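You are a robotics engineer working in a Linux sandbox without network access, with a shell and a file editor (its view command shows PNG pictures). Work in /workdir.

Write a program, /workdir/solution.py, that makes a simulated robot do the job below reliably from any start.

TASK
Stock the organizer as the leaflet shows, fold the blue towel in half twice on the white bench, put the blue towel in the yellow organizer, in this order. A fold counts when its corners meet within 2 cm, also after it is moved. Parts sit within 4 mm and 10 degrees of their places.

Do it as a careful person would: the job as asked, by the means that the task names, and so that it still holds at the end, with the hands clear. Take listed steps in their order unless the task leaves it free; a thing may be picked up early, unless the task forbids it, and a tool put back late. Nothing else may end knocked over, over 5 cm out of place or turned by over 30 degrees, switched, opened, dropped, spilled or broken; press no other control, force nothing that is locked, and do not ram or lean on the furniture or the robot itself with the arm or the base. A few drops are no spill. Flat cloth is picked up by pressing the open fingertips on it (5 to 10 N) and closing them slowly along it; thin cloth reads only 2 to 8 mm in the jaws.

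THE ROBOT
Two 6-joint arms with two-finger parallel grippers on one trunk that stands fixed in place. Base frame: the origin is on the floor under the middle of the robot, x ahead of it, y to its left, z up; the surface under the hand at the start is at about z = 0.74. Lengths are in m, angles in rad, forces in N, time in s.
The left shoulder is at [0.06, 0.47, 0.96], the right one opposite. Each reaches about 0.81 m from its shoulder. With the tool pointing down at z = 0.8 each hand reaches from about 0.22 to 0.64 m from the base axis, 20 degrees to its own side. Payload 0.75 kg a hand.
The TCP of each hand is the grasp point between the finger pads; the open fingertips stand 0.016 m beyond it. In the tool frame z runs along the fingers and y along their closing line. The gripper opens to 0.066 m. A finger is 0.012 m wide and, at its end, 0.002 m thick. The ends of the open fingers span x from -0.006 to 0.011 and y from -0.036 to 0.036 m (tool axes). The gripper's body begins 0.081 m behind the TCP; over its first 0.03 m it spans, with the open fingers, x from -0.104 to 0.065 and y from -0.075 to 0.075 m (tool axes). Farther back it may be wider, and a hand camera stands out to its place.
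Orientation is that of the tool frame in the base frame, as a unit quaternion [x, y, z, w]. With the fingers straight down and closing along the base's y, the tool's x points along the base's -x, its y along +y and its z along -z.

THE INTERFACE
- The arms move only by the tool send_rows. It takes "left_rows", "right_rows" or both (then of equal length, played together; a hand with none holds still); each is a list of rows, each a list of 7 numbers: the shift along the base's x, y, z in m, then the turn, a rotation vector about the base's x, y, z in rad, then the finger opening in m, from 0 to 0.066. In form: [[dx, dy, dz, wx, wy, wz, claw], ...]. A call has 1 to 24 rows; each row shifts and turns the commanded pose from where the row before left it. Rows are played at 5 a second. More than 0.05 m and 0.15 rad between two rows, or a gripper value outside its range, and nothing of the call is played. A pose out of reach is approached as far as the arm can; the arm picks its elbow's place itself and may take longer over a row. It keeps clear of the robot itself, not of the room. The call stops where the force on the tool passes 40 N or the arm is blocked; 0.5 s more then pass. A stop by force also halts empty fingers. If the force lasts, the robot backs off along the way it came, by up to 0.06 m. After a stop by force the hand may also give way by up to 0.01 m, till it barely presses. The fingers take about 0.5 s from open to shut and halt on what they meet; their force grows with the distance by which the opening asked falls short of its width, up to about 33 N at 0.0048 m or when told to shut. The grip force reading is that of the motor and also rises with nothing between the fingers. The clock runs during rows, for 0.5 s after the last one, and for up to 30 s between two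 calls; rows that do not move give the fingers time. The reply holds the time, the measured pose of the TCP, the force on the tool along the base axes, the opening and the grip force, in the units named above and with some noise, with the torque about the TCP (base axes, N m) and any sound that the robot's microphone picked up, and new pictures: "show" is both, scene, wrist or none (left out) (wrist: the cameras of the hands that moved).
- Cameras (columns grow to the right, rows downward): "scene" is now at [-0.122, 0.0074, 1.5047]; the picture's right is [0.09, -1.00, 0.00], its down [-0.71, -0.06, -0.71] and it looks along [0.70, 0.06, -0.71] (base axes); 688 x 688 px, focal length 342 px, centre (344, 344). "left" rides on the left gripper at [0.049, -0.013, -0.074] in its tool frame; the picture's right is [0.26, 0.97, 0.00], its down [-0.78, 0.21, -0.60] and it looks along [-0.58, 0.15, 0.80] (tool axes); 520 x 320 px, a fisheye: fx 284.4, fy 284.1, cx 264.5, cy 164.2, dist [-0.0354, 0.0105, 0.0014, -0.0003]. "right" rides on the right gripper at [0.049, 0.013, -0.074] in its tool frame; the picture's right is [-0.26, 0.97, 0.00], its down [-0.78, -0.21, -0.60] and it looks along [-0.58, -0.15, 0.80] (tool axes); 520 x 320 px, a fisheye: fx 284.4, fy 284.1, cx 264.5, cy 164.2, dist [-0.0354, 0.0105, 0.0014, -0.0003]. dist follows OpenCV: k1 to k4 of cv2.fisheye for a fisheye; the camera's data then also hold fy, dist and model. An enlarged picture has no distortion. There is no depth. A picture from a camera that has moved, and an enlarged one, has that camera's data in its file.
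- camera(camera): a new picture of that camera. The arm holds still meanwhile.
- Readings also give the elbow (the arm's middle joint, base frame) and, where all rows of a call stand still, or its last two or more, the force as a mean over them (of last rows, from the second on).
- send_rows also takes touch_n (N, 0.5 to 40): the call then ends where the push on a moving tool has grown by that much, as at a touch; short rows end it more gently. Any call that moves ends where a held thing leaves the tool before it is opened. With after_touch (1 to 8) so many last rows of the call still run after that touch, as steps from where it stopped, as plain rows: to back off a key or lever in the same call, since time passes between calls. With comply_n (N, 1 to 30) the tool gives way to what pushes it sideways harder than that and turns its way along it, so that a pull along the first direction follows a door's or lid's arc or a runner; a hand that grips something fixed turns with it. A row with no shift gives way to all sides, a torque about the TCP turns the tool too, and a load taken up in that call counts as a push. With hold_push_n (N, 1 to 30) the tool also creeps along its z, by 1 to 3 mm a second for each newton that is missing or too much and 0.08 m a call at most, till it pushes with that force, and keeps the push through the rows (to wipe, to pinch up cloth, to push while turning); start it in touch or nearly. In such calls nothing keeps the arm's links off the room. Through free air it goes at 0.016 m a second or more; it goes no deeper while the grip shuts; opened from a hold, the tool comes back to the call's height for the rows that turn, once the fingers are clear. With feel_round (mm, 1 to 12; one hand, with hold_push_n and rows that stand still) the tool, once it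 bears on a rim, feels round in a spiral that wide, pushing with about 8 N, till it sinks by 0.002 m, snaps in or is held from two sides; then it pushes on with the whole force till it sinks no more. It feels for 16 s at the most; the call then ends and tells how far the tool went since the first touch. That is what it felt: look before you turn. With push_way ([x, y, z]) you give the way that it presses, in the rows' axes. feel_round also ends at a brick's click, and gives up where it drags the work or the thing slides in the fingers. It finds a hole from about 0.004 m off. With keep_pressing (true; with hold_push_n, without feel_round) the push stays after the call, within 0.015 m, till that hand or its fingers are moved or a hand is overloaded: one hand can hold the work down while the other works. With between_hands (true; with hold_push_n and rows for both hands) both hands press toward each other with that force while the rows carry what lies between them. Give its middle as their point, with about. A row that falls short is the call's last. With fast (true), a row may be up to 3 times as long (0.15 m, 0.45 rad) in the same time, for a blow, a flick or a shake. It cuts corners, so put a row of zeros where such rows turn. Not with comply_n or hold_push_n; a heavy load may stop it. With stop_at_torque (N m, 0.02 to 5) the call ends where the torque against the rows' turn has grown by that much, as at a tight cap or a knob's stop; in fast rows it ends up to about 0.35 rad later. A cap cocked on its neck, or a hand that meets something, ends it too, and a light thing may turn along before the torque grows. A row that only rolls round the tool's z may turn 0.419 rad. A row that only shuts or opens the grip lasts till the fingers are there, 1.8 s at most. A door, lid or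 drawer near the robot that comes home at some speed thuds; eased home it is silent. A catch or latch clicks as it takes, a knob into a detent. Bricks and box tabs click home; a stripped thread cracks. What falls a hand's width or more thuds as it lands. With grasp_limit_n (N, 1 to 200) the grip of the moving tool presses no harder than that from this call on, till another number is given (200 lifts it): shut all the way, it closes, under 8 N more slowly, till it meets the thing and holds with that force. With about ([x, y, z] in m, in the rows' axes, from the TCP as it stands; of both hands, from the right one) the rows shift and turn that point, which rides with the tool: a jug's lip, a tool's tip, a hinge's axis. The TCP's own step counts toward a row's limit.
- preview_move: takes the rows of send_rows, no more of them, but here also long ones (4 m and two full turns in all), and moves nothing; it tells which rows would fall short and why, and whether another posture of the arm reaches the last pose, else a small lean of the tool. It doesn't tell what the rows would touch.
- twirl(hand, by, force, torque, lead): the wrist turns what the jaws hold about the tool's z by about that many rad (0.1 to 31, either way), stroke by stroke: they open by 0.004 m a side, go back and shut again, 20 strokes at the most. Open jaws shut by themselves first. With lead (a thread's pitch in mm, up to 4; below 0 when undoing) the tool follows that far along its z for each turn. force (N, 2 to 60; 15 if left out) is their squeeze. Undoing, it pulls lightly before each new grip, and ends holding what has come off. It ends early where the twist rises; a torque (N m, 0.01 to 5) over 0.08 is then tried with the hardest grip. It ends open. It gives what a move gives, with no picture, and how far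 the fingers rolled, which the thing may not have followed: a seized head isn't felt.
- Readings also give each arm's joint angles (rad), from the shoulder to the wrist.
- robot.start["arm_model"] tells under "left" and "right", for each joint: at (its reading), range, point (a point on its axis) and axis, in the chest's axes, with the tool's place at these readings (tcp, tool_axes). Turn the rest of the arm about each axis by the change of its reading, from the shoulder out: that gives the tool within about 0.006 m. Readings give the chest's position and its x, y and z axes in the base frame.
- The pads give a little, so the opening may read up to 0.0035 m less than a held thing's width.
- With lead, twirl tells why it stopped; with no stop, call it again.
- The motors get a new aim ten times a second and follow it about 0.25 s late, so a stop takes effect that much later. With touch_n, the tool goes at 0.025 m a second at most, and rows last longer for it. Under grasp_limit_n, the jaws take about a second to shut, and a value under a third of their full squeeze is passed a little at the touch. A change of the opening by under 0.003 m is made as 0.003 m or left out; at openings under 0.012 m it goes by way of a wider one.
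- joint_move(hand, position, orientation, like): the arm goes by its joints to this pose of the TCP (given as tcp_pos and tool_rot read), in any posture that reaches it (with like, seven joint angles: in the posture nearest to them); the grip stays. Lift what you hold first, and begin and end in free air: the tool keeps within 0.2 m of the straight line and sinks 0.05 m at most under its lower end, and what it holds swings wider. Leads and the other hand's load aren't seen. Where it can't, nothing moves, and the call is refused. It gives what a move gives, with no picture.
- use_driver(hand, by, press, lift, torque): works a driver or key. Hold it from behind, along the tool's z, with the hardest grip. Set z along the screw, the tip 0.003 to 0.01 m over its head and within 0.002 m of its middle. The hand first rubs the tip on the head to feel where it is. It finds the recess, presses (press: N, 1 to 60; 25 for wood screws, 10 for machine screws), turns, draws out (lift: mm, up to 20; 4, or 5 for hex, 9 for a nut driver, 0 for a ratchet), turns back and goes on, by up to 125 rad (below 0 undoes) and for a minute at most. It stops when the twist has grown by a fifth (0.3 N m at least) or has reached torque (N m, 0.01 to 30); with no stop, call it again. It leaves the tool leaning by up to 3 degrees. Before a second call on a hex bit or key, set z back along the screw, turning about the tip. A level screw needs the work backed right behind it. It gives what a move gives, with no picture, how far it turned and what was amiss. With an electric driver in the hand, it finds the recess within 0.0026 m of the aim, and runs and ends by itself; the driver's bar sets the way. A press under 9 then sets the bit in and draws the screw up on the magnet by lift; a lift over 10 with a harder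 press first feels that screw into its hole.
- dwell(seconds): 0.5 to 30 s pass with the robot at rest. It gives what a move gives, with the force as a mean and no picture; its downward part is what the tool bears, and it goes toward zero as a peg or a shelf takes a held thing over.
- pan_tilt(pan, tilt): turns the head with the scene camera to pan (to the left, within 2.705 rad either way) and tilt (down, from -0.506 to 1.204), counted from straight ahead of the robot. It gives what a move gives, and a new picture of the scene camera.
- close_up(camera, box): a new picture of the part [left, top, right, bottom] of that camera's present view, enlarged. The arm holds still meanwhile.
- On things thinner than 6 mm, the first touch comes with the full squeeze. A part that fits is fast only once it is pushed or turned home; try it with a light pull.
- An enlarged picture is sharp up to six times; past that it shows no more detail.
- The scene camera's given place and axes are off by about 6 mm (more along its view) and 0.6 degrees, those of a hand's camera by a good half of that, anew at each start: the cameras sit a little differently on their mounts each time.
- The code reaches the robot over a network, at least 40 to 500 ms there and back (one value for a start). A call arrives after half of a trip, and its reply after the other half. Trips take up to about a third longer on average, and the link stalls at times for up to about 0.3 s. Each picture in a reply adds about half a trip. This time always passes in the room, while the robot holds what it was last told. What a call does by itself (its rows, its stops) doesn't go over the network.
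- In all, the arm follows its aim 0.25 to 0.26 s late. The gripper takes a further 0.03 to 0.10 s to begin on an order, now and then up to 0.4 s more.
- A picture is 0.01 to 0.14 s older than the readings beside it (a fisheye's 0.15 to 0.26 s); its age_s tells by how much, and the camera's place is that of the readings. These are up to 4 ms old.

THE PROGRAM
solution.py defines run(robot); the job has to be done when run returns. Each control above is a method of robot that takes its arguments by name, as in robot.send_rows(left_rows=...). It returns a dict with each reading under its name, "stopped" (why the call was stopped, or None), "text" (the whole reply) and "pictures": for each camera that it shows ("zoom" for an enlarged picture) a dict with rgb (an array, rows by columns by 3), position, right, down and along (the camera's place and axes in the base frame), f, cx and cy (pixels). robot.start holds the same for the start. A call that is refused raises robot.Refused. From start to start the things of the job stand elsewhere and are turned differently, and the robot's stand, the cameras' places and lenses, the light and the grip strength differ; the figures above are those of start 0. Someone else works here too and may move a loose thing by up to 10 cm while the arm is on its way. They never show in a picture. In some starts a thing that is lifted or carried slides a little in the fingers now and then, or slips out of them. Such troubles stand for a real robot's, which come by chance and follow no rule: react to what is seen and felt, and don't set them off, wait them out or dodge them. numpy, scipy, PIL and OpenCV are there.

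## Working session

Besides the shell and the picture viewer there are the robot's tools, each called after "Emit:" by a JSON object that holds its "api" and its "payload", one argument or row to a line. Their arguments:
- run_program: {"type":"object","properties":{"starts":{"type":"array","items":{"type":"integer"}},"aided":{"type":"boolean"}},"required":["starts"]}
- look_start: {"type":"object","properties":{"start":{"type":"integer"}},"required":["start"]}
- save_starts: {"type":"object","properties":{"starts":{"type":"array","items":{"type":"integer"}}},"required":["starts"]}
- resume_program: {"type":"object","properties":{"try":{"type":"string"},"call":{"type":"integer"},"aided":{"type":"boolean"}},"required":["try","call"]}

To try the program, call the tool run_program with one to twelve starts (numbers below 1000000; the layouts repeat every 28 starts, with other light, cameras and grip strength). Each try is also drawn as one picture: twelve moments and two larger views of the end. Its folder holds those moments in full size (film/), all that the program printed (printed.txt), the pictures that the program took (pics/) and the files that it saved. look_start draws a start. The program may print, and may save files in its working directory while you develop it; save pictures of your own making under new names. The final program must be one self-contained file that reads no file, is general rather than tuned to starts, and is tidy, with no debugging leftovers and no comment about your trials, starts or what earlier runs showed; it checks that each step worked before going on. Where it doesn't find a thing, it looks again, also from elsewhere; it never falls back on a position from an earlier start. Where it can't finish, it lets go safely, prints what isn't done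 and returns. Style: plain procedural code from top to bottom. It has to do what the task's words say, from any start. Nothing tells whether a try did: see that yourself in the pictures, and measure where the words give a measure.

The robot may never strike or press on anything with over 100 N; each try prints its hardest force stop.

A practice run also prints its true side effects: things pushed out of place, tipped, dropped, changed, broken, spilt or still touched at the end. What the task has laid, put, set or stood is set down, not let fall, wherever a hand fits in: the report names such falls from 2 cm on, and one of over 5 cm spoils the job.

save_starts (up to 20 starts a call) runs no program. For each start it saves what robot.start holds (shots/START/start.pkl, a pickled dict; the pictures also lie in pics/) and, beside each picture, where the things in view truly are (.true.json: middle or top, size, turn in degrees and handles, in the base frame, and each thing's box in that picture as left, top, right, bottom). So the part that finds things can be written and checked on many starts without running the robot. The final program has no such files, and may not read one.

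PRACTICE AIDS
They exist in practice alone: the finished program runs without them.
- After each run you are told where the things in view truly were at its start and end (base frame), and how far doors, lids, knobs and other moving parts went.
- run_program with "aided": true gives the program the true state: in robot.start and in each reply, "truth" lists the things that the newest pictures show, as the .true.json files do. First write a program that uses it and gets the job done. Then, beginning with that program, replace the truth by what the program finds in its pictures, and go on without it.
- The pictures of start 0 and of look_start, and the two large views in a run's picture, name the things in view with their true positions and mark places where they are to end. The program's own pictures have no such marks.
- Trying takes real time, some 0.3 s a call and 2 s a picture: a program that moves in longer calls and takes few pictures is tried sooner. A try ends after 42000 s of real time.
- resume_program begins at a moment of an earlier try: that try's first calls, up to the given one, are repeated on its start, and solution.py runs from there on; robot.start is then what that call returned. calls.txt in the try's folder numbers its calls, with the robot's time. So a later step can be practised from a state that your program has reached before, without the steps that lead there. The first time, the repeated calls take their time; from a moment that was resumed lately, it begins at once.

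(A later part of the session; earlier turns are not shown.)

```bash
cd /workdir; cat dev/p2_see.py
```

```text
# ---------------------------------------------------------------- the things on the bench

FLOOR, BLOCK, WALL = 0.744, 0.764, 0.77      # heights of the organizer
HALF_ORGANIZER = np.array([0.165, 0.128])    # its x runs from the labels to the tray
THREAD = 0.0129                              # the length of a nipple's threaded ends
KINDS = {'brass': {'radius': 0.0106, 'bore': 0.0077, 'row': -0.130, 'hole': 0.01165},
         'black': {'radius': 0.0132, 'bore': 0.0103, 'row': -0.077, 'hole': 0.0143}}

# As the leaflet has it: brass in the front row, then black in the back row, each from 1.5 in at the left to 4 in.
NIPPLES = [dict(KINDS[kind], kind=kind, name=f'{1.5 + size / 2:g} in {kind} nipple', length=0.0254 * (1.5 + size / 2),
                place=np.array([KINDS[kind]['row'], 0.1 - 0.04 * size]), state='lost', middle=None, axis=UP,
                failed=[], not_at=[], moves=0)
           for kind in KINDS for size in range(6)]
ORGANIZER, LEAFLET, TOP, WHITE = {}, {}, {}, {}


def on_organizer(local, z, pose=None):
    """Points given in the organizer's axes, for one pose (x, y, yaw) of it or many."""
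    x, y, yaw = np.moveaxis(np.asarray(ORGANIZER['pose'] if pose is None else pose), -1, 0).reshape(
        (3,) + np.shape(pose)[:-1] + (1,) * (np.ndim(local) - 1))
    a, b = np.moveaxis(np.asarray(local), -1, 0)
    return np.stack(np.broadcast_arrays(x + a * np.cos(yaw) - b * np.sin(yaw), y + a * np.sin(yaw) + b * np.cos(yaw), z), -1)


def in_organizer(points):
    return (points[..., :2] - ORGANIZER['pose'][:2]) @ rot_z(ORGANIZER['pose'][2])[:2, :2]


def organizer_gap(points):
    outside = np.abs(in_organizer(points)) - HALF_ORGANIZER
    return norm(np.maximum(outside, 0)) + np.minimum(outside.max(-1), 0)


def ground(points):
    """The height of what a thing would rest on at these points."""
    return np.where(organizer_gap(points) > 0, BENCH, np.where(in_organizer(points)[..., 0] < -0.055, BLOCK, FLOOR))


def seat_of(nipple):
    return on_organizer(nipple['place'], FLOOR + nipple['length'] / 2)


# ---------------------------------------------------------------- reading pictures

def ramp(values, zero, one):
    return np.clip((values - zero) / (one - zero), 0, 1)


def white_of(cameras):
    colours = np.vstack([camera['rgb'][::4, ::4].reshape(-1, 3) for camera in cameras]) + 1.0
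    colours = colours[np.ptp(colours, axis=1) < 0.3 * colours.max(1)]
    return np.median(colours[colours.mean(1) > 0.5 * np.percentile(colours.mean(1), 90)], 0).astype(np.float32)


def read_view(camera, source, hidden=None):
    """Adds the picture's colours relative to the bench's, and how pale, yellow, dark and grey each pixel is."""
    colour = cv2.GaussianBlur(camera['rgb'].astype(np.float32), (0, 0), 0.8) / WHITE[source]
    light = colour.mean(2)
    warmth = (colour[..., 0] - colour[..., 2]) / (colour[..., 0] + colour[..., 2] + 0.1)
    yellow = ramp(warmth, 0.14, 0.3)
    dark = ramp(light, 0.38 - 0.03 * yellow, 0.28 - 0.06 * yellow)
    pale = ramp(light, 0.55, 0.68) * (1 - yellow) * ramp(warmth, -0.15, -0.08)
    classes = np.dstack([pale, yellow * (1 - dark), dark, np.maximum(1 - pale - dark - yellow * (1 - dark), 0)])
    seen = np.ones_like(light) if hidden is None else 1 - hidden.astype(np.float32)
    return dict(camera, colour=np.dstack([colour, seen]), classes=classes * seen[..., None])


# Cross sections of a finger: z, its least and most x, and its least and most y counted from the pad.
FINGER = np.array([(0.016, -0.004, 0.008, 0.0, 0.003), (-0.034, -0.024, 0.022, 0.006, 0.02), (-0.081, -0.026, 0.026, 0.008, 0.028)])


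def finger_points(opening, side):
    return np.array([(x, side * (opening / 2 + y), z) for z in np.linspace(0.016, -0.081, 17)
                     for x0, x1, y0, y1 in [[np.interp(-z, -FINGER[:, 0], FINGER[:, k]) for k in range(1, 5)]]
                     for x in np.linspace(x0, x1, 4) for y in (y0, y1)])


def finger_hulls(opening):
    return [points[points[:, 2] > -0.05] for points in (finger_points(opening, side) for side in (-1, 1))]


def hand_look(robot, hand):
    return read_view(hand_view(robot, hand), hand, covered(ARM[hand]['camera'], finger_hulls(ARM[hand]['width']), 2))


def blanked(view, clouds):
    seen = 1 - covered(view, clouds)[..., None]
    return dict(view, colour=view['colour'] * seen, classes=view['classes'] * seen)


def scene_look(robot, middle, half):
    return read_view(scene_zoom(robot, at(middle, BENCH + 0.02), half), 'scene')


def climb(score, start, steps, rounds=4):
    """Goes uphill on a function that scores many parameter rows at once, with ever shorter steps."""
    moves = np.array(np.meshgrid(*[[0, -1, 1]] * len(start))).reshape(len(start), -1).T
    best, steps = np.array(start, float), np.array(steps, float)
    for _ in range(rounds):
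        for _ in range(8):
            scores = score(best + moves * steps)
            best = best + moves[np.argmax(scores)] * steps
            if np.argmax(scores) == 0:
                break
        steps = steps / 2
    return best, scores.max()


def edge_strength(view, points, outward):
    """The change in colour across contours, and whether both of their sides are in sight."""
    inside, outside = (sample(view, points + way * outward, view['colour']) for way in (-1, 1))
    return (outside - inside)[..., :3], np.minimum(inside[..., 3], outside[..., 3]) > 0.99


# ---------------------------------------------------------------- finding the bench, the organizer and the leaflet

def find_bench(views):
    """Finds the near, left and right edges of the bench's top, each as a point and the way inward from it."""
    grid = level_grid((0.55, 0.1), 0.9, 0.004)[115:-170]
    pale = np.max([sample(view, grid, view['classes'])[..., 0] for view in views], axis=0) > 0.5
    _, labels, stats, _ = cv2.connectedComponentsWithStats(cv2.morphologyEx(pale.astype(np.uint8), cv2.MORPH_OPEN, np.ones((5, 5))))
    points = grid[np.isin(labels, 1 + np.flatnonzero(stats[1:, 4] > 2000)), :2]
    yaw = min(np.radians(np.arange(-10, 10.1, 0.25)),
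              key=lambda yaw: np.mean(points @ heading(yaw)) - np.percentile(points @ heading(yaw), 0.3))
    TOP['inward'] = np.array([heading(yaw), heading(yaw + np.pi / 2), heading(yaw - np.pi / 2)])
    TOP['edges'] = np.percentile(points @ TOP['inward'].T, 0.1, axis=0)


def bench_margin(points):
    return (points[..., :2] @ TOP['inward'].T - TOP['edges']).min(-1)


def organizer_pattern(local):
    holes = np.min([norm(local - nipple['place']) - nipple['hole'] for nipple in NIPPLES], axis=0)
    outside = (np.abs(local) - HALF_ORGANIZER).max(-1)
    return np.select([holes < 0, outside < 0, outside < 0.024], [-3.0, 1.0, -1.5], 0.0).astype(np.float32)


def organizer_likeness(view, points):
    classes, colour = sample(view, points, view['classes']), sample(view, points, view['colour'])
    return classes[..., 1] * (2 * ramp(colour[..., 0], 0.75, 0.95) - 1) - classes[..., 0]


def fit_holes(view, pose, turn):
    """Lays the holes' rims on their edges in a picture. Returns the organizer's pose and the rims' contrast."""
    ways = heading(np.linspace(0, 2 * np.pi, 24, endpoint=False)).T
    rims = np.vstack([nipple['place'] + nipple['hole'] * ways for nipple in NIPPLES])
    outward = on_organizer(0.0008 * np.tile(ways, (len(NIPPLES), 1)), 0, (0, 0, pose[2]))

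    def poses(rows):
        yaw = pose[2] + rows[:, 2]
        return np.column_stack([pose[:2] + rows[:, :2] + 0.1 * (heading(yaw).T - heading(pose[2])), yaw])

    def score(rows):
        change, seen = edge_strength(view, on_organizer(rims, BLOCK, poses(rows)), outward)
        return (np.clip(change[..., 0], -0.2, 0.7) * seen).sum(1) / max(seen[0].sum(), 24)

    best, contrast = max((climb(score, [x, y, 0], [0.0015, 0.0015, turn], 5) for x in (-0.002, 0.002) for y in (-0.002, 0.002)),
                         key=lambda fit: fit[1])
    return poses(best[None])[0], contrast


def fit_block(views, nipple):
    """Measures the holes' rims from close by. Returns the mouth of the nipple's hole and the organizer's pose, or None."""
    pose, contrast = fit_holes(views[0], ORGANIZER['pose'], 0)
    if contrast < 0.05 or norm(pose - ORGANIZER['pose']) > 0.015:
        return None
    ways = heading(np.linspace(0, 2 * np.pi, 32, endpoint=False)).T
    mouth, empty = on_organizer(nipple['place'], BLOCK, pose), [other for other in NIPPLES if other['state'] != 'seated']
    rims = on_organizer(np.vstack([other['place'] + other['hole'] * ways for other in empty] * len(views)), BLOCK, pose) - mouth
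    outward = on_organizer(np.tile(ways, (len(empty) * len(views), 1)), 0, (0, 0, pose[2]))
    eyes = np.repeat([view['pos'] for view in views], len(rims) // len(views), axis=0)
    usual, across = np.array([0.003, 0.003, 0.002, 0.008, 0.008, 0.01]), np.arange(-0.003, 0.00301, 0.0001)

    def placed(x):
        return mouth + x[:3] + rims @ rot(x[3:]).T

    x = np.zeros(6)
    for _ in range(3):
        strips = np.split(placed(x)[:, None] + across[:, None] * outward[:, None], len(views))
        colour = np.vstack([sample(view, strip, view['colour']) for view, strip in zip(views, strips)])
        rise = colour[:, 8:, 0] - colour[:, :-8, 0]
        clear = (colour[..., 3].min(1) > 0.99) & (rise.max(1) > 0.05)
        if clear.sum() < (40 if len(views) == 1 else 20):
            return None
        weights = np.maximum(rise - 0.6 * rise.max(1, keepdims=True), 1e-9)
        edges = placed(x) + (weights @ across[4:-4] / weights.sum(1))[:, None] * outward
        normals = unit(np.cross(np.cross(UP, outward), edges - eyes))
        fit = least_squares(lambda x: np.r_[((placed(x) - edges) * normals).sum(1)[clear] / 0.0002, x / usual], x,
                            loss='soft_l1', x_scale=usual)
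        x = fit.x
    if np.median(np.abs(fit.fun)) > 1.5:
        return None
    yaw = pose[2] + x[5]
    return mouth + x[:3], np.r_[on_organizer(-nipple['place'], 0, np.r_[mouth[:2] + x[:2], yaw])[:2], yaw]


def find_organizer(view):
    grid = level_grid((0.5, -0.08), 0.56, 0.004, BLOCK)[25:-25]
    likeness, best = organizer_likeness(view, grid), (0, None)
    patch = level_grid((0.002, 0.002), 0.236, 0.004)[..., :2]
    for yaw in np.radians(np.arange(-180, 180, 3)):
        pattern = organizer_pattern(patch @ rot_z(yaw)[:2, :2])
        _, score, _, (column, row) = cv2.minMaxLoc(cv2.matchTemplate(likeness, pattern, cv2.TM_CCORR))
        if score / np.abs(pattern).sum() > best[0]:
            best = score / np.abs(pattern).sum(), np.r_[grid[row, column, :2] - patch[0, 0], yaw]
    if best[0] < 0.3:
        return None
    pose, contrast = fit_holes(view, best[1], 0.012)
    return pose if contrast > 0.15 else best[1]


def find_leaflet(views):
    """Finds the shadow under the leaflet's lower edge."""
    best = (0,)
    for yaw in np.radians(np.arange(-24, 24.1, 0.5)):
        grid = (level_grid((0, 0), 0.45, 0.002)[110:-110] - BENCH * UP) @ rot_z(yaw).T + [0.72, -0.08, BENCH]
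        light = np.max([sample(view, grid, view['colour'])[..., 2] for view in views], axis=0)
        step = np.clip(light[2:] - light[:-2], -0.15, 0.15) * (light[2:] > 0.6) * (light[:-2] > 0.3)
        along = cv2.blur(step, (210, 1), borderType=cv2.BORDER_CONSTANT)
        _, score, _, (column, row) = cv2.minMaxLoc(along - 0.25 * np.maximum(grid[1:-1, :, 0] - 0.7, 0))
        best = max(best, (score, *grid[row, column, :2], yaw))
    if best[0] > 0.05:
        LEAFLET['pose'] = np.array(best[1:])
    return best[0] > 0.05


# ---------------------------------------------------------------- finding nipples

def nipple_outline(nipple, middle, axis, margin=0.0):
    frame = nipple_axes(middle + [0.3, 0.5, 0.7], middle, axis)[0]
    rings = [ring(way * nipple['length'] / 2, nipple['radius'] + margin, range(0, 360, 20)) for way in (-1, 0, 1)]
    return middle + np.vstack(rings) @ frame


def without(view, nipples):
    """The view with these nipples blanked out."""
    return blanked(view, [nipple_outline(nipple, nipple['middle'], nipple['axis'], 0.0012)
                          for nipple in nipples if nipple['state'] != 'lost'])


def nipple_axes(eye, middles, axes):
    """Each nipple's axis toward the end that faces the eye, the way across it to the eye, and the way to its side."""
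    toward = unit(eye - middles)
    facing = (toward * axes).sum(-1, keepdims=True)
    axes = axes * np.where(facing < 0, -1, 1)
    front = unit(toward - np.abs(facing) * axes)
    return np.stack([axes, front, np.cross(axes, front)], -2), np.abs(facing)


def ring(along, radius, degrees):
    return [(along, radius * np.cos(angle), radius * np.sin(angle)) for angle in np.radians(degrees)]


def nipple_pattern(nipple):
    """Points on and round a nipple, how each counts when pale, yellow, dark or grey, and if it is on the end face."""
    half, radius, brass = nipple['length'] / 2, nipple['radius'], nipple['kind'] == 'brass'
    body = (-1, 1, -0.6, -0.6) if brass else (-1, -1, 1, -0.2)
    thread = body if brass else (-0.4, -1, -0.4, 1)
    round_it = (0.7, -0.5, 0, 0.5) if brass else (0.7, 0, -0.5, 0.2)
    parts = [(ring(half, 0.7 * nipple['bore'], range(0, 360, 45)) + ring(half, 0, [0, 0]), (-1, -0.6, 1, -0.6), 1),
             (ring(half, (radius + nipple['bore']) / 2, range(0, 360, 45)), (0, 1, -0.5, 0) if brass else (-1, -1, 1, 0.3), 1),
             (ring(half, radius + 0.002, range(90, 271, 30)), round_it, 1),
             (ring(-half - 0.001, radius + 0.002, range(-60, 61, 20)), round_it, 0)]
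    for along in (0.003 - half, 0.011 - half, half - 0.011, half - 0.004):
        parts.append((ring(along, radius, (-45, 0, 45)), thread, 0))
    for along in np.linspace(0.017 - half, half - 0.017, 4):
        parts.append((ring(along, radius, (-50, 0, 50)), body, 0))
    for along in np.linspace(0.003 - half, half - 0.003, 6):
        parts.append((ring(along, radius + 0.002, (-90, 90)), round_it, 0))
    return [np.array([part[k] if k else point for part in parts for point in part[0]]) for k in range(3)]


def nipple_scores(views, nipple, middles, axes):
    """How well the nipple fits the pictures in each of these poses, from -1 to about 0.8."""
    local, worth, on_end = nipple_pattern(nipple)
    parts, total, weight = np.column_stack([worth[:, 0] <= 0, worth[:, 0] > 0]).astype(float), 0, 0
    for view in views:
        frames, facing = nipple_axes(view['pos'], middles, axes)
        classes = sample(view, middles[:, None] + local @ frames, view['classes'])
        shown = np.where(on_end, ramp(facing, 0.1, 0.5), ramp(facing, 1, 0.85))
        total = total + (shown * (classes * worth).sum(2)) @ parts
        weight = weight + (shown * classes.sum(2)) @ parts
    return total / np.maximum(weight, [25, 12]) @ [0.7, 0.3]


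def resting(nipple, rows):
    """The middles and axes for rows of x, y (standing) or x, y, heading (lying)."""
    lying = rows.shape[1] == 3
    middles = np.column_stack([rows[:, :2], ground(rows) + (nipple['radius'] if lying else nipple['length'] / 2)])
    return middles, np.column_stack([heading(rows[:, 2]).T, 0 * rows[:, 2]]) if lying else UP + 0 * middles


def row_of(nipple):
    return nipple['middle'][:2] if nipple['axis'][2] > 0.7 else np.r_[nipple['middle'][:2], bearing(nipple['axis'])]


def rest_at(nipple, row):
    middles, axes = resting(nipple, row[None])
    nipple.update(state='loose', middle=middles[0], axis=axes[0])


def fit_resting(views, nipple, row, step=0.002):
    return climb(lambda rows: nipple_scores(views, nipple, *resting(nipple, rows)), row, [step, step, 0.08][:len(row)], 3)


def likelihood(views, nipple, rows):
    """The score of resting places, less what speaks against them."""
    missed = sum(norm(rows[:, :2] - place) < 0.025 for place in nipple['not_at'])
    return nipple_scores(views, nipple, *resting(nipple, rows)) - 0.12 * missed


def best_place(views, nipple, lying):
    """Where on the bench or in the tray the nipple fits the pictures best: a row for resting, and its score."""
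    grid = level_grid((0.55, -0.15), 0.54, 0.004)[45:-45]
    grid[..., 2] = ground(grid)
    body = np.array((-1, 1, -0.3, -0.3) if nipple['kind'] == 'brass' else (-1, -1, 0.7, 0.7), np.float32)
    bore = np.array((-1, -0.3, 1, -0.3), np.float32)
    probes = [(nipple['radius'], body)] if lying else [(nipple['length'], bore), (0.6 * nipple['length'], body), (0.01, body)]
    votes = sum(sample(view, grid + height * UP, view['classes']) @ worth for view in views for height, worth in probes)
    votes = cv2.GaussianBlur(votes, (0, 0), 1) - cv2.blur(votes, (11, 11))
    peaks = (votes == cv2.dilate(votes, np.ones((3, 3)))) & (bench_margin(grid) > 0)
    rows = grid[peaks][np.argsort(-votes[peaks])[:40], :2]
    rows = (rows[:, None] + level_grid((0, 0), 0.004, 0.004)[..., :2].reshape(-1, 2) + 0.002).reshape(-1, 2)
    if lying:
        rows = np.array([(*row, angle) for row in rows for angle in np.arange(0, np.pi, 0.2)])
    rows = rows[np.argsort(-likelihood(views, nipple, rows))[:6]]
    rows = np.array([fit_resting(views, nipple, row)[0] for row in rows])
    scores = likelihood(views, nipple, rows)
    return rows[np.argmax(scores)], scores.max()


def find_nipples(views, postures):
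    """Looks for the lost nipples, taking the best fit first and blanking it out for the others."""
    views, fits = [without(view, NIPPLES) for view in views], {}
    while True:
        lost = [nipple for nipple in NIPPLES if nipple['state'] == 'lost']
        for nipple in lost:
            row, score = fits.get(nipple['name'], (None, 1))
            if row is None or likelihood(views, nipple, row[None])[0] < max(score - 0.05, 0.55):
                fits[nipple['name']] = max((best_place(views, nipple, posture == 'lying') for posture in postures),
                                           key=lambda fit: fit[1])
        nipple = max(lost, key=lambda nipple: fits[nipple['name']][1], default=None)
        if nipple is None or fits[nipple['name']][1] < 0.33:
            return
        rest_at(nipple, fits[nipple['name']][0])
        views = [without(view, [nipple]) for view in views]


def nipple_edges(view, nipple, middles, axes):
    """How sharply a nipple's rims, the ends of its threads and its sides show in a picture, for each of these poses."""
    half, radius, front = nipple['length'] / 2, nipple['radius'], range(-60, 61, 10)
    arcs = np.array(ring(half, radius - 0.0004, range(0, 360, 15)) + ring(half, nipple['bore'], range(0, 360, 15))
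                    + ring(half - THREAD, radius, front) + ring(THREAD - half, radius, front) + ring(-half, radius - 0.0004, front))
    sides = np.vstack([ring(along, radius, (-80, 80)) for along in np.linspace(0.002 - half, half - 0.004, 14)])
    frames = nipple_axes(view['pos'], middles, axes)[0]
    points = middles[:, None] + np.vstack([arcs, sides]) @ frames
    tangents = np.vstack([np.cross([1, 0, 0], arcs), 0 * sides + [1, 0, 0]]) @ frames
    change, seen = edge_strength(view, points, 0.0005 * unit(np.cross(tangents, points - view['pos'])))
    return (np.sqrt(np.minimum(norm(change), 0.6)) * seen).sum(1) / np.maximum(seen.sum(1), 30)


def fit_closely(view, nipple):
    """Fits a resting nipple in a hand's picture. Returns its row and a score, which is over 1 if it is really there."""
    def score(rows):
        poses = resting(nipple, rows)
        return nipple_scores([view], nipple, *poses) + 2 * nipple_edges(view, nipple, *poses)

    row = fit_resting([view], nipple, row_of(nipple))[0]
    return climb(score, row, [0.001, 0.001, 0.03][:len(row)], 4)
```

```bash
cd /workdir; cat dev/p3_stock.py
```

```text
# ---------------------------------------------------------------- keeping the gripper clear of things

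# The gripper's rail, cameras and motor as boxes in the tool's axes: middle and half size.
BODY = [((0, 0, -0.096), (0.03, 0.075, 0.015)), ((0.056, 0, -0.082), (0.011, 0.025, 0.011)),
        ((-0.07, 0, -0.12), (0.034, 0.025, 0.025)), ((0, 0, -0.16), (0.04, 0.035, 0.05))]
MAP = level_grid((0.55, 0.05), 0.8, 0.002)[200:-200]
MARGINS = {0.002: np.inf, 0.005: 3.0, 0.009: 1.0, 0.015: 0.3}    # what it costs to come closer to a thing


def gripper_points(opening):
    parts = [finger_points(opening, side) for side in (-1, 1)]
    for middle, half in BODY:
        box = np.stack(np.meshgrid(*[np.linspace(-1, 1, int(size / 0.009) + 2) for size in half]), -1).reshape(-1, 3)
        parts.append(middle + box[(np.abs(box[:, 0]) == 1) | (box[:, 2] == 1)] * half)
    return np.vstack(parts)


def height_map(but=None):
    """How high things stand on the bench."""
    gap, local = organizer_gap(MAP), in_organizer(MAP)
    heights = np.where((-0.005 < gap) & (gap < 0) & (local[..., 0] > -0.058), WALL, ground(MAP))
    behind, aside = np.moveaxis((MAP[..., :2] - LEAFLET['pose'][:2]) @ rot_z(LEAFLET['pose'][2])[:2, :2], -1, 0)
    heights = np.maximum(heights, BENCH + np.clip(3 * behind + 0.015, 0, 0.29) * (np.abs(aside) < 0.218))
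    heights = np.maximum(heights, BENCH + 0.06 * TOP['towel'])
    for nipple in NIPPLES:
        if nipple is not but and nipple['state'] in ('loose', 'seated'):
            end = nipple['length'] / 2 * nipple['axis']
            offset = MAP[..., :2] - nipple['middle'][:2]
            along = np.clip(offset @ end[:2] / max(end[:2] @ end[:2], 1e-9), -1, 1)
            top = nipple['middle'][2] + abs(end[2]) + nipple['radius'] * norm(nipple['axis'][:2])
            heights = np.maximum(heights, top * (norm(offset - along[..., None] * end[:2]) < nipple['radius'] + 0.001))
    return heights.astype(np.float32)


def widened(heights, margin):
    return cv2.dilate(heights, cv2.getStructuringElement(cv2.MORPH_ELLIPSE, (2 * round(margin / 0.002) + 1,) * 2))


def height_at(heights, points):
    cells = np.clip(np.rint((points[..., :2] - MAP[0, 0, :2]) / 0.002).astype(int), 0, np.subtract(heights.shape, 1))
    return heights[cells[..., 0], cells[..., 1]]


def sunk(heights, points, positions, axes):
    """How deep the tool's points lie under a height map, for each pose."""
    placed = positions[..., None, :] + points @ np.swapaxes(axes, -1, -2)
    return (height_at(heights, placed) - placed[..., 2]).max(-1)


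def travel(robot, hand, goal, heights, load=(), grip=None):
    """Goes up, over what stands in the way, and down to a pose, with a load given as points in the tool's axes.
    Tells whether nothing stopped it."""
    start = tcp(hand)
    points = np.vstack([gripper_points(ARM[hand]['width']), gripper_points(grip or 0), np.reshape(load, (-1, 3))])
    positions, axes = map(np.array, zip(start, *line(hand, start, goal, 0.04)))
    need = positions[:, 2] + sunk(widened(heights, 0.022), points, positions, axes) + 0.018
    need = np.max([need, np.r_[need[1:], goal[0][2]], np.r_[start[0][2], need[:-1]]], axis=0)
    k = 0
    while k < len(need) - 1:
        ahead = k + 1 + np.argmax((need[k + 1:] - need[k]) / np.arange(1, len(need) - k))
        need[k:ahead + 1] = np.linspace(need[k], need[ahead], ahead - k + 1)
        k = ahead
    positions[:, 2] = need
    way = list(zip(positions, axes))
    path = (line(hand, start, way[0], 0.025) + way[:1]) * bool(need[0] > start[0][2] + 0.004) + way[1:]
    if need[-1] > goal[0][2] + 0.004:
        path += way[-1:] + line(hand, way[-1], goal, 0.025)
    return not follow(robot, {hand: path + path[-1:]}, grip)['stopped']


def park(robot, hand):
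    for _ in range(3):
        if norm(tcp(hand)[0] - parked(hand)[0]) > 0.05:
            travel(robot, hand, parked(hand), height_map())


def look_pose(hand, near, nipple, points, worth, opening, load=None):
    """A free pose close to this one from which the hand's camera sees enough of these points, by what each is worth."""
    shifts = np.array(np.meshgrid(np.arange(-0.04, 0.07, 0.02), np.arange(-0.045, 0.05, 0.015), np.arange(0, 0.17, 0.015)))
    shifts, turns = shifts.reshape(3, -1).T, np.array([0, -0.4, 0.4, -0.9, 0.9])[:, None]
    pivot, flat = points[np.argmax(worth)], rot_z(yaw_of(hand, near))
    positions = pivot + (near[0] - pivot + shifts * [-1, 1, 1] @ flat.T) @ np.swapaxes(rot_z(turns[:, 0]), 1, 2)
    positions, axes = positions.reshape(-1, 3), np.repeat(rot_z(turns[:, 0]) @ near[1], len(shifts), axis=0)
    carried = [] if load is None else [load]
    free = reaches(hand, positions, axes, REACH + 0.005)
    bulk = np.vstack([gripper_points(opening)] + carried)
    free[free] = sunk(widened(height_map(), 0.009), bulk, positions[free], axes[free]) < -0.015
    camera, heights = ARM[hand]['camera'], height_map(nipple)
    local = (points - positions[:, None]) @ axes
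    hidden = covered(camera, finger_hulls(opening) + carried, 8)
    hidden[:12], hidden[-12:], hidden[:, :12], hidden[:, -12:] = 1, 1, 1, 1
    seen = sample(camera, local, hidden, 1) == 0
    eyes = positions + axes @ camera['pos']
    for distance in np.arange(0.016, 0.13, 0.008):
        on_the_way = points + distance * unit(eyes[:, None] - points)
        seen &= height_at(heights, on_the_way) < on_the_way[..., 2]
    costs = 2 * np.maximum(1 - seen @ worth, 0) + (5 * norm(shifts) + 0.4 * np.abs(turns)).ravel() + 10 * ~free
    log('    look pose', mm(positions[np.argmin(costs)] - near[0]), '%.2f seen %.2f' % (costs.min(), (seen @ worth)[np.argmin(costs)]))
    return positions[np.argmin(costs)], axes[np.argmin(costs)]


def point_of(hand, point):
    """Where a point given in the tool's axes is."""
    position, axes = tcp(hand)
    return position + axes @ point


def lift(robot, hand, height, step=0.006):
    position, axes = tcp(hand)
    move(robot, hand, position + height * UP, axes, step)


def aim(robot, hand, point, target, within):
    """Brings a point of the tool over a target with the waist and the wrist, which have the least friction."""
    def place(q):
        position, axes = forward(hand, q)
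        return (position + axes @ point)[:2]

    for _ in range(4):
        q = inverse(hand, *tcp(hand))
        miss = target[:2] - place(q)
        if norm(miss) < within:
            break
        turns = np.eye(6)[[0, 4]]
        slopes = np.column_stack([place(q + 0.001 * turn) - place(q) for turn in turns]) / 0.001
        step = np.linalg.solve(slopes.T @ slopes + 0.0005 * np.eye(2), slopes.T @ miss)
        follow(robot, {hand: [forward(hand, q + np.clip(step, -0.04, 0.04) @ turns)]})


# ---------------------------------------------------------------- planning how to move a nipple

PADS = np.array([0.0015, 0, 0.008])    # the point of the tool that is put on a nipple's axis
GRIPS = [(tilt, depth) for tilt in (0, 0.15, 0.3, 0.42, 0.55, 0.68, 0.8, 0.95, -0.15, -0.3, -0.55, -0.8, -0.95)
         for depth in (0.009, 0.018, 0.032)]
UPRIGHT = rot_z(np.radians(np.arange(0, 360, 15)))
AWKWARD = np.array([10 * max(tilt - 0.35, 0) + 3 * max(-tilt, 0) for tilt, _ in GRIPS])    # for finding a hole


def opening_for(nipple):
    return 2 * nipple['radius'] + 0.013


def frames_of(nipple):
    """The turns that take an upright nipple to this one's pose and leave the fingers' closing line level."""
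    if nipple['axis'][2] > 0.7:
        return UPRIGHT
    return np.array([rot_z(bearing(nipple['axis']) + end) @ rot_y(way * np.pi / 2) for end in (0, np.pi) for way in (-1, 1)])


def grasps(hand, nipple, middle, frames, layers):
    """For each grip, the cost and the pose of the best way to hold the nipple at this place."""
    tilts, depths = np.array(GRIPS).T
    axes = frames @ (rot_y(-tilts) @ DOWN)[:, None]
    positions = middle + frames[..., 2] * (nipple['length'] / 2 - depths)[:, None, None] - axes @ PADS
    positions[..., 2] += 0.003 * (frames is not UPRIGHT)
    fine = reaches(hand, positions, axes) & reaches(hand, positions + 0.12 * UP, axes, REACH + 0.012)
    fine &= (depths < nipple['length'] / 2)[:, None]
    q = np.abs(inverse(hand, positions, axes))
    costs = np.where(fine, 0.3 * q[..., 3] + 0.1 * q[..., 5], np.inf)
    costs += (2 * tilts ** 2 + 0.3 * (tilts < 0) + np.select([depths < 0.01, depths > 0.02], [0.5, 0.2]))[:, None]
    costs += 2 * np.bincount(nipple['failed'], minlength=len(GRIPS))[:, None]
    points = gripper_points(opening_for(nipple))
    for margin, cost in MARGINS.items():
        left = np.isfinite(costs)
        costs[left] += np.where(sunk(layers[margin], points, positions[left], axes[left]) > -margin / 2, cost, 0)
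    best = np.arange(len(GRIPS)), costs.argmin(1)
    return costs[best], list(zip(positions[best], axes[best]))


def carry_plan(hand, picks, puts, middle):
    grip = np.argmin(picks[0] + puts[0])
    return {'cost': (picks[0] + puts[0])[grip], 'hand': hand, 'grip': grip, 'pick': picks[1][grip], 'put': puts[1][grip],
            'middle': middle}


def plan_move(nipple, aside=False):
    """The best way to the nipple's hole: straight there, or first to a free spot where it can be gripped anew."""
    heights = height_map(nipple)
    layers = {margin: widened(heights, margin) for margin in MARGINS}
    picks = {hand: grasps(hand, nipple, nipple['middle'], frames_of(nipple), layers) for hand in ARM}
    seats = {hand: grasps(hand, nipple, seat_of(nipple) + 0.004 * UP, UPRIGHT, layers) for hand in ARM}
    seats = {hand: (costs + AWKWARD, poses) for hand, (costs, poses) in seats.items()}
    best = min((carry_plan(hand, picks[hand], seats[hand], None) for hand in ARM), key=lambda plan: plan['cost'])
    if aside or nipple['axis'][2] < 0.7:
        best['cost'] = np.inf
    if best['cost'] > 3.5 and min(pick[0].min() for pick in picks.values()) < np.inf:
        spots = MAP[40:240:16, 120:540:16].reshape(-1, 3).copy()
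        spots[:, 2] = ground(spots)
        free = height_at(widened(heights, 0.04), spots) < np.minimum(spots[:, 2], FLOOR) + 0.001
        free &= (bench_margin(spots) > 0.035) & (norm(spots[:, :2] - nipple['middle'][:2]) > 0.08 * aside)
        for middle in spots[free] + nipple['length'] / 2 * UP:
            there = {hand: grasps(hand, nipple, middle, UPRIGHT, layers) for hand in ARM}
            plan = min((carry_plan(hand, picks[hand], there[hand], middle) for hand in ARM), key=lambda plan: plan['cost'])
            plan['cost'] += 2 + min(99, *((there[hand][0] + seats[hand][0]).min() for hand in ARM))
            plan['cost'] += 0.5 * norm(middle - nipple['middle'])
            best = min(best, plan, key=lambda plan: plan['cost'])
    return best


def next_move():
    """The nipple to move next and its plan: brass before black, and short before long unless that is hard."""
    todo = in_state('loose')
    row, options = [nipple for nipple in todo if nipple['kind'] == todo[0]['kind']], []
    for nipple in row:
        options.append((nipple, plan_move(nipple)))
        if options[-1][1]['cost'] < 12:
            break
    best = min(options, key=lambda option: option[1]['cost'])
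    if best[1]['cost'] < 50:
        return best
    for nipple in sorted(todo, key=lambda other: norm(other['middle'][:2] - row[0]['middle'][:2]))[1:]:
        if not nipple['moves'] and norm(nipple['middle'][:2] - row[0]['middle'][:2]) < 0.15:
            plan = plan_move(nipple, aside=True)
            if plan['cost'] < np.inf:
                return nipple, plan
    return row[0], None


# ---------------------------------------------------------------- keeping track of the things

def place_organizer(pose):
    ORGANIZER['pose'] = pose
    for nipple in NIPPLES:
        if nipple['state'] == 'seated':
            nipple['middle'] = seat_of(nipple)


def in_state(state):
    return [nipple for nipple in NIPPLES if nipple['state'] == state]


def look_over_bench(robot):
    """Parks the arms and finds the organizer, the leaflet and the towel with the scene camera. Returns its views."""
    for hand in ARM:
        park(robot, hand)
    for middle, half in (((0.55, 0.03), 0.31), ((0.5, 0.0), 0.45), ((0.5, -0.1), 0.26)):
        views = [scene_look(robot, middle, half), scene_look(robot, (0.66, -0.36), 0.26), scene_look(robot, (0.38, -0.42), 0.26)]
        pose = find_organizer(views[0])
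        if pose is not None and find_leaflet(views[:2]):
            break
    else:
        raise GiveUp('the organizer or the leaflet is not to be seen')
    if not in_state('seated') or organizer_gap(on_organizer(HALF_ORGANIZER * [[1, 1], [-1, -1], [1, -1], [-1, 1]], 0, pose)).max() > 0.015:
        place_organizer(pose)
    TOP['towel'] = is_blue(sample(views[0], MAP + 0.02 * UP)) & (bench_margin(MAP) > 0.03)
    return views


def bore_shows(view, nipple):
    """How much of a seated nipple's dark bore shows at the height of its top."""
    tops = level_grid(nipple['middle'], 0.0045, 0.001, FLOOR + nipple['length']).reshape(-1, 1, 3)
    bore, rim = (sample(view, tops + np.array(ring(0, radius, range(0, 360, 30)))[:, ::-1], view['classes'])[..., 2].mean(1)
                 for radius in (0.6 * nipple['bore'], nipple['radius'] - 0.001))
    return (bore - rim * (nipple['kind'] == 'brass')).max()


def check_nipples(views):
    """Counts the nipples as lost that don't show where they are thought to be."""
    for nipple in in_state('seated'):
        log('   check', nipple['name'], '%.2f' % bore_shows(views[0], nipple))
        if bore_shows(views[0], nipple) < 0.25:
            nipple['state'] = 'lost'
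    for nipple in in_state('loose'):
        others = [other for other in NIPPLES if other is not nipple]
        score = fit_resting([without(view, others) for view in views], nipple, row_of(nipple))[1]
        log('   check', nipple['name'], '%.2f' % score)
        if score < 0.15:
            nipple['state'] = 'lost'


def search_nipples(robot, hand_views):
    """Looks for the lost nipples on the bare bench, from the head and then from the hands, and at last anywhere."""
    views = look_over_bench(robot)
    check_nipples(views)
    views += hand_views
    corners = (HALF_ORGANIZER + 0.004) * [[1, 1], [-1, -1], [1, -1], [-1, 1]]
    known = [np.vstack([on_organizer(corners, z) for z in (BENCH, WALL)])]
    if TOP['towel'].any():
        known.append(np.vstack([MAP[TOP['towel']] + [0, y, z] for y, z in ((0.012, 0), (-0.012, 0), (0, 0.03))]))
    for hand, poses in ((None, []), ('right', [pair[1] for pair in SURVEY[::2]]), ('left', [pair[0] for pair in SURVEY[6:]])):
        if in_state('lost'):
            for pose in poses:
                travel(robot, hand, (np.add(pose[:3], [-0.02, 0, 0.02]), tool(*pose[3:])), height_map(), grip=OPEN)
                views.append(hand_look(robot, hand))
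            if hand:
                park(robot, hand)
            keep_views(views)
            find_nipples([blanked(view, known) for view in views], ['standing', 'lying'])
    find_nipples(views, ['standing', 'lying'])


def foot_of(nipple, held):
    """The lower end of a held nipple, whose middle and axis are given in the tool's axes."""
    return held[0] - nipple['length'] / 2 * held[1]


def fit_held(view, pose, nipple, held):
    """How the nipple sits in the fingers now: it may have slid along or across itself, or swung between the pads."""
    def sitting(rows):
        middles = held[0] - PADS + rows[:, :3] @ [np.cross([0, 1, 0], held[1]), [0, 1, 0], held[1]]
        return PADS + np.einsum('nij,nj->ni', rot_y(rows[:, 3]), middles), rot_y(rows[:, 3]) @ held[1]

    def score(rows):
        middles, axes = sitting(rows)
        middles, axes = pose[0] + middles @ pose[1].T, axes @ pose[1].T
        return (0.5 * nipple_scores([view], nipple, middles, axes) + 2 * nipple_edges(view, nipple, middles, axes)
                - 0.02 * np.log1p(np.abs(rows / steps)).sum(1))

    steps = np.array([0.001, 0.0005, 0.001, 0.01])
    rows = np.array(np.meshgrid(np.arange(-6, 7, 2), 0, np.arange(-12, 13, 2), np.arange(-60, 61, 4))).reshape(4, -1).T * steps
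    starts = [np.zeros(4), *rows[np.argsort(-score(rows))[:4]]]
    row = max((climb(score, start, steps, 3) for start in starts), key=lambda fit: fit[1])[0]
    return tuple(part[0] for part in sitting(row[None]))


def upright_at(nipple, held, axes, foot):
    """The tool's pose, near these axes, that has the held nipple upright with its foot there."""
    axis = axes @ held[1]
    axes = rot(unit(np.cross(axis, UP)) * np.arccos(min(axis[2], 1))) @ axes
    return foot - axes @ foot_of(nipple, held), axes


def look_at_held(robot, hand, nipple, held):
    """Returns the hand's view without the nipples, and how the held one sits in the fingers."""
    view, (position, axes) = hand_look(robot, hand), tcp(hand)
    held = fit_held(view, (position, axes), nipple, held)
    nipple.update(middle=position + axes @ held[0], axis=axes @ held[1])
    keep('over', hand, view, nipple, held)
    return without(view, NIPPLES), held


# ---------------------------------------------------------------- stocking the organizer

# Where to aim from a hole's middle, away from the shoulder and to the side, as long as the nipple lands on the rim.
NUDGES = 0.001 * np.array([(-0.4, 0), (-0.7, 0), (-0.5, 1.2), (-0.5, -1.2), (-2.2, 0), (1.2, 0), (-0.5, 0), (-1, 2.2), (-1, -2.2)])


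def holding(hand, nipple):
    return abs(ARM[hand]['width'] + 0.001 - 2 * nipple['radius']) < 0.003


def take(robot, nipple, plan, hand_views):
    """Looks at the nipple from close by and grips it. Returns its middle and axis in the tool's axes, or None."""
    hand, (position, axes), opening = plan['hand'], plan['pick'], opening_for(nipple)
    outline = nipple_outline(nipple, nipple['middle'], nipple['axis'], 0.003)
    hover = look_pose(hand, (position - 0.045 * axes[:, 2], axes), nipple, outline, np.full(len(outline), 1 / len(outline)), OPEN)
    travel(robot, hand, hover, height_map(), grip=OPEN)
    hand_views.append(hand_look(robot, hand))
    row, score = fit_closely(without(hand_views[-1], [other for other in NIPPLES if other is not nipple]), nipple)
    log('  look %.2f' % score, mm(row - row_of(nipple), 1)); keep('look', hand, hand_views[-1], nipple)
    if score < 1.05:
        nipple['not_at'].append(nipple['middle'][:2])
        nipple['state'] = 'lost'
        return None
    turn = rot_z((row - row_of(nipple))[2:].sum())
    offset, axes = turn @ (position - nipple['middle']), turn @ axes
    rest_at(nipple, row)
    position = nipple['middle'] + offset
    hand_views.clear()
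    hold_still(robot, hand, [opening])
    if travel(robot, hand, (position + 0.022 * UP, axes), height_map(nipple)):
        aim(robot, hand, PADS, position + axes @ PADS, 0.0012)
        move(robot, hand, position, axes, 0.012)
        aim(robot, hand, PADS, position + axes @ PADS, 0.0012)
        hold_still(robot, hand, [0, 0])
    log('    shut w', ARM[hand]['width'], mm(tcp(hand)[0] - position, 1))
    if not holding(hand, nipple):
        let_go_of(robot, hand, nipple, 'lost')
        return None
    plan['pick'] = position, axes = tcp(hand)
    nipple['state'] = 'held'
    middle, axis = (nipple['middle'] - position) @ axes * [1, 0, 1], unit(nipple['axis'] @ axes * [1, 0, 1])
    return middle, axis * np.sign(axis @ plan['put'][1][2])


def let_go_of(robot, hand, nipple, state):
    hold_still(robot, hand, [opening_for(nipple)])
    lift(robot, hand, 0.04, 0.02)
    nipple['state'] = state


def stand(robot, hand, nipple, held, axes, spot):
    """Stands the held nipple on the bench or in the tray."""
    foot = at(spot, ground(spot))
    travel(robot, hand, upright_at(nipple, held, axes, foot + 0.02 * UP), height_map(), nipple_outline(nipple, *held))
    if not holding(hand, nipple):
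        return let_go_of(robot, hand, nipple, 'lost')
    held = look_at_held(robot, hand, nipple, held)[1]
    move(robot, hand, *upright_at(nipple, held, axes, foot + 0.007 * UP), 0.008)
    lift(robot, hand, foot[2] - 0.002 - point_of(hand, foot_of(nipple, held))[2], 0.004)
    rest_at(nipple, point_of(hand, foot_of(nipple, held))[:2])
    log('    stood', mm(point_of(hand, foot_of(nipple, held)) - foot, 1))
    let_go_of(robot, hand, nipple, 'loose')


def sinks_in(robot, hand, foot, rim):
    """Lowers the foot of a held nipple under the rim's height, but no further than makes a light push if it is held up."""
    sent = point_of(hand, foot)[2]
    for level in rim - np.array([0.0035, 0.0065, 0.0095]):
        lift(robot, hand, min(level - sent, -0.001), 0.004)
        sent, height = level, point_of(hand, foot)[2]
        log('      sink', mm(height - rim, 1), ARM[hand]['force'])
        if height < rim - 0.005 or height > level + 0.0045:
            break
    return height < rim - 0.005


def measure_hole(robot, hand, nipple, held, axes):
    """Brings the held nipple over its hole, by way of a pose from which that shows. Returns what fit_block does."""
    ways = heading(np.linspace(0, 2 * np.pi, 16, endpoint=False)).T
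    empty = [other for other in NIPPLES if other['state'] != 'seated']
    rims = on_organizer(np.vstack([other['place'] + 1.2 * other['hole'] * ways for other in empty]), BLOCK + 0.001)
    worth = np.repeat([0.065 if other is nipple else 0.03 for other in empty], len(ways))
    over = upright_at(nipple, held, axes, on_organizer(nipple['place'], BLOCK + 0.018))
    aside = look_pose(hand, over, nipple, rims, worth, ARM[hand]['width'], nipple_outline(nipple, *held))
    views = []
    for pose in [aside, over][int(norm(aside[0] - over[0]) < 0.001):]:
        if holding(hand, nipple) and norm(tcp(hand)[0] - pose[0]) > 0.01:
            travel(robot, hand, pose, height_map(), nipple_outline(nipple, *held))
        if not holding(hand, nipple):
            return None, held
        view, held = look_at_held(robot, hand, nipple, held)
        views.append(view)
    return fit_block(views, nipple), held


def seat(robot, hand, nipple, held, axes):
    """Lowers the held nipple into its hole. Returns how it sits in the fingers if it is still held."""
    mouth = None
    for attempt, nudge in enumerate(NUDGES):
        h0, m0 = held, on_organizer(nipple['place'], BLOCK) if mouth is None else mouth
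        if attempt % 3 == 0:
            measured, held = measure_hole(robot, hand, nipple, held, axes)
        else:
            view, held = look_at_held(robot, hand, nipple, held)
            measured = fit_block([view], nipple)
        if not holding(hand, nipple):
            return let_go_of(robot, hand, nipple, 'lost')
        log('    over', None if measured is None else mm(measured[0] - m0, 1), 'dfoot', mm(foot_of(nipple, held) - foot_of(nipple, h0), 1))
        if measured is not None:
            mouth = measured[0]
            place_organizer(measured[1])
        elif attempt % 3 == 0:
            break
        outward, foot = rot_z(bearing(mouth - SHOULDER[hand]))[:, :2], foot_of(nipple, held)
        move(robot, hand, *upright_at(nipple, held, axes, mouth + (0.005 if attempt % 3 else 0.008) * UP), 0.006)
        aim(robot, hand, foot, mouth + outward @ nudge, 0.0005)
        log('      aimed', mm((point_of(hand, foot) - mouth) @ np.column_stack([outward, UP]), 1))
        went = sinks_in(robot, hand, foot, mouth[2])
        log('      ', went, mm((point_of(hand, foot) - mouth) @ np.column_stack([outward, UP]), 1))
        if went:
            lift(robot, hand, mouth[2] - BLOCK + FLOOR + 0.003 - point_of(hand, foot)[2], 0.005)
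            held = look_at_held(robot, hand, nipple, held)[1]
            log('      end', mm(point_of(hand, foot_of(nipple, held)) - mouth, 1), ARM[hand]['force'])
            if point_of(hand, foot_of(nipple, held))[2] < mouth[2] - 0.008:
                nipple.update(middle=seat_of(nipple), axis=UP)
                return let_go_of(robot, hand, nipple, 'seated')
        lift(robot, hand, mouth[2] + 0.018 - point_of(hand, foot_of(nipple, held))[2], 0.008)
    return held


def stock_organizer(robot, hand_views):
    views = look_over_bench(robot)
    find_nipples(views + hand_views, ['standing'])
    log('FOUND', ORGANIZER, LEAFLET); log_truth(); experiment(robot)
    while len(in_state('seated')) < len(NIPPLES):
        if in_state('lost'):
            log('SEARCH'); search_nipples(robot, hand_views); log_truth()
        if in_state('lost'):
            raise GiveUp(f"the {in_state('lost')[0]['name']} is not to be found")
        nipple, plan = next_move()
        nipple['moves'] += 1
        if nipple['moves'] > 8:
            raise GiveUp(f"the {nipple['name']} could not be put into its hole")
        if plan is None:
            log('NOPLAN', nipple['name'])
            nipple['not_at'].append(nipple['middle'][:2])
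            nipple['state'] = 'lost'
            continue
        hand, origin = plan['hand'], nipple['middle']
        log('MOVE', nipple['name'], hand, 'cost %.1f' % plan['cost'], GRIPS[plan['grip']], 'hole' if plan['middle'] is None else plan['middle'])
        park(robot, 'left' if hand == 'right' else 'right')
        hand_views.clear()
        held = take(robot, nipple, plan, hand_views)
        if held is not None and plan['middle'] is not None:
            stand(robot, hand, nipple, held, plan['put'][1], plan['middle'])
        elif held is not None:
            held = seat(robot, hand, nipple, held, plan['put'][1])
            if held is not None:
                log('BACK')
                nipple['failed'].append(plan['grip'])
                stand(robot, hand, nipple, held, plan['pick'][1], origin)
                look_over_bench(robot)
        if not in_state('loose') and not in_state('lost'):
            check_nipples(look_over_bench(robot))
```

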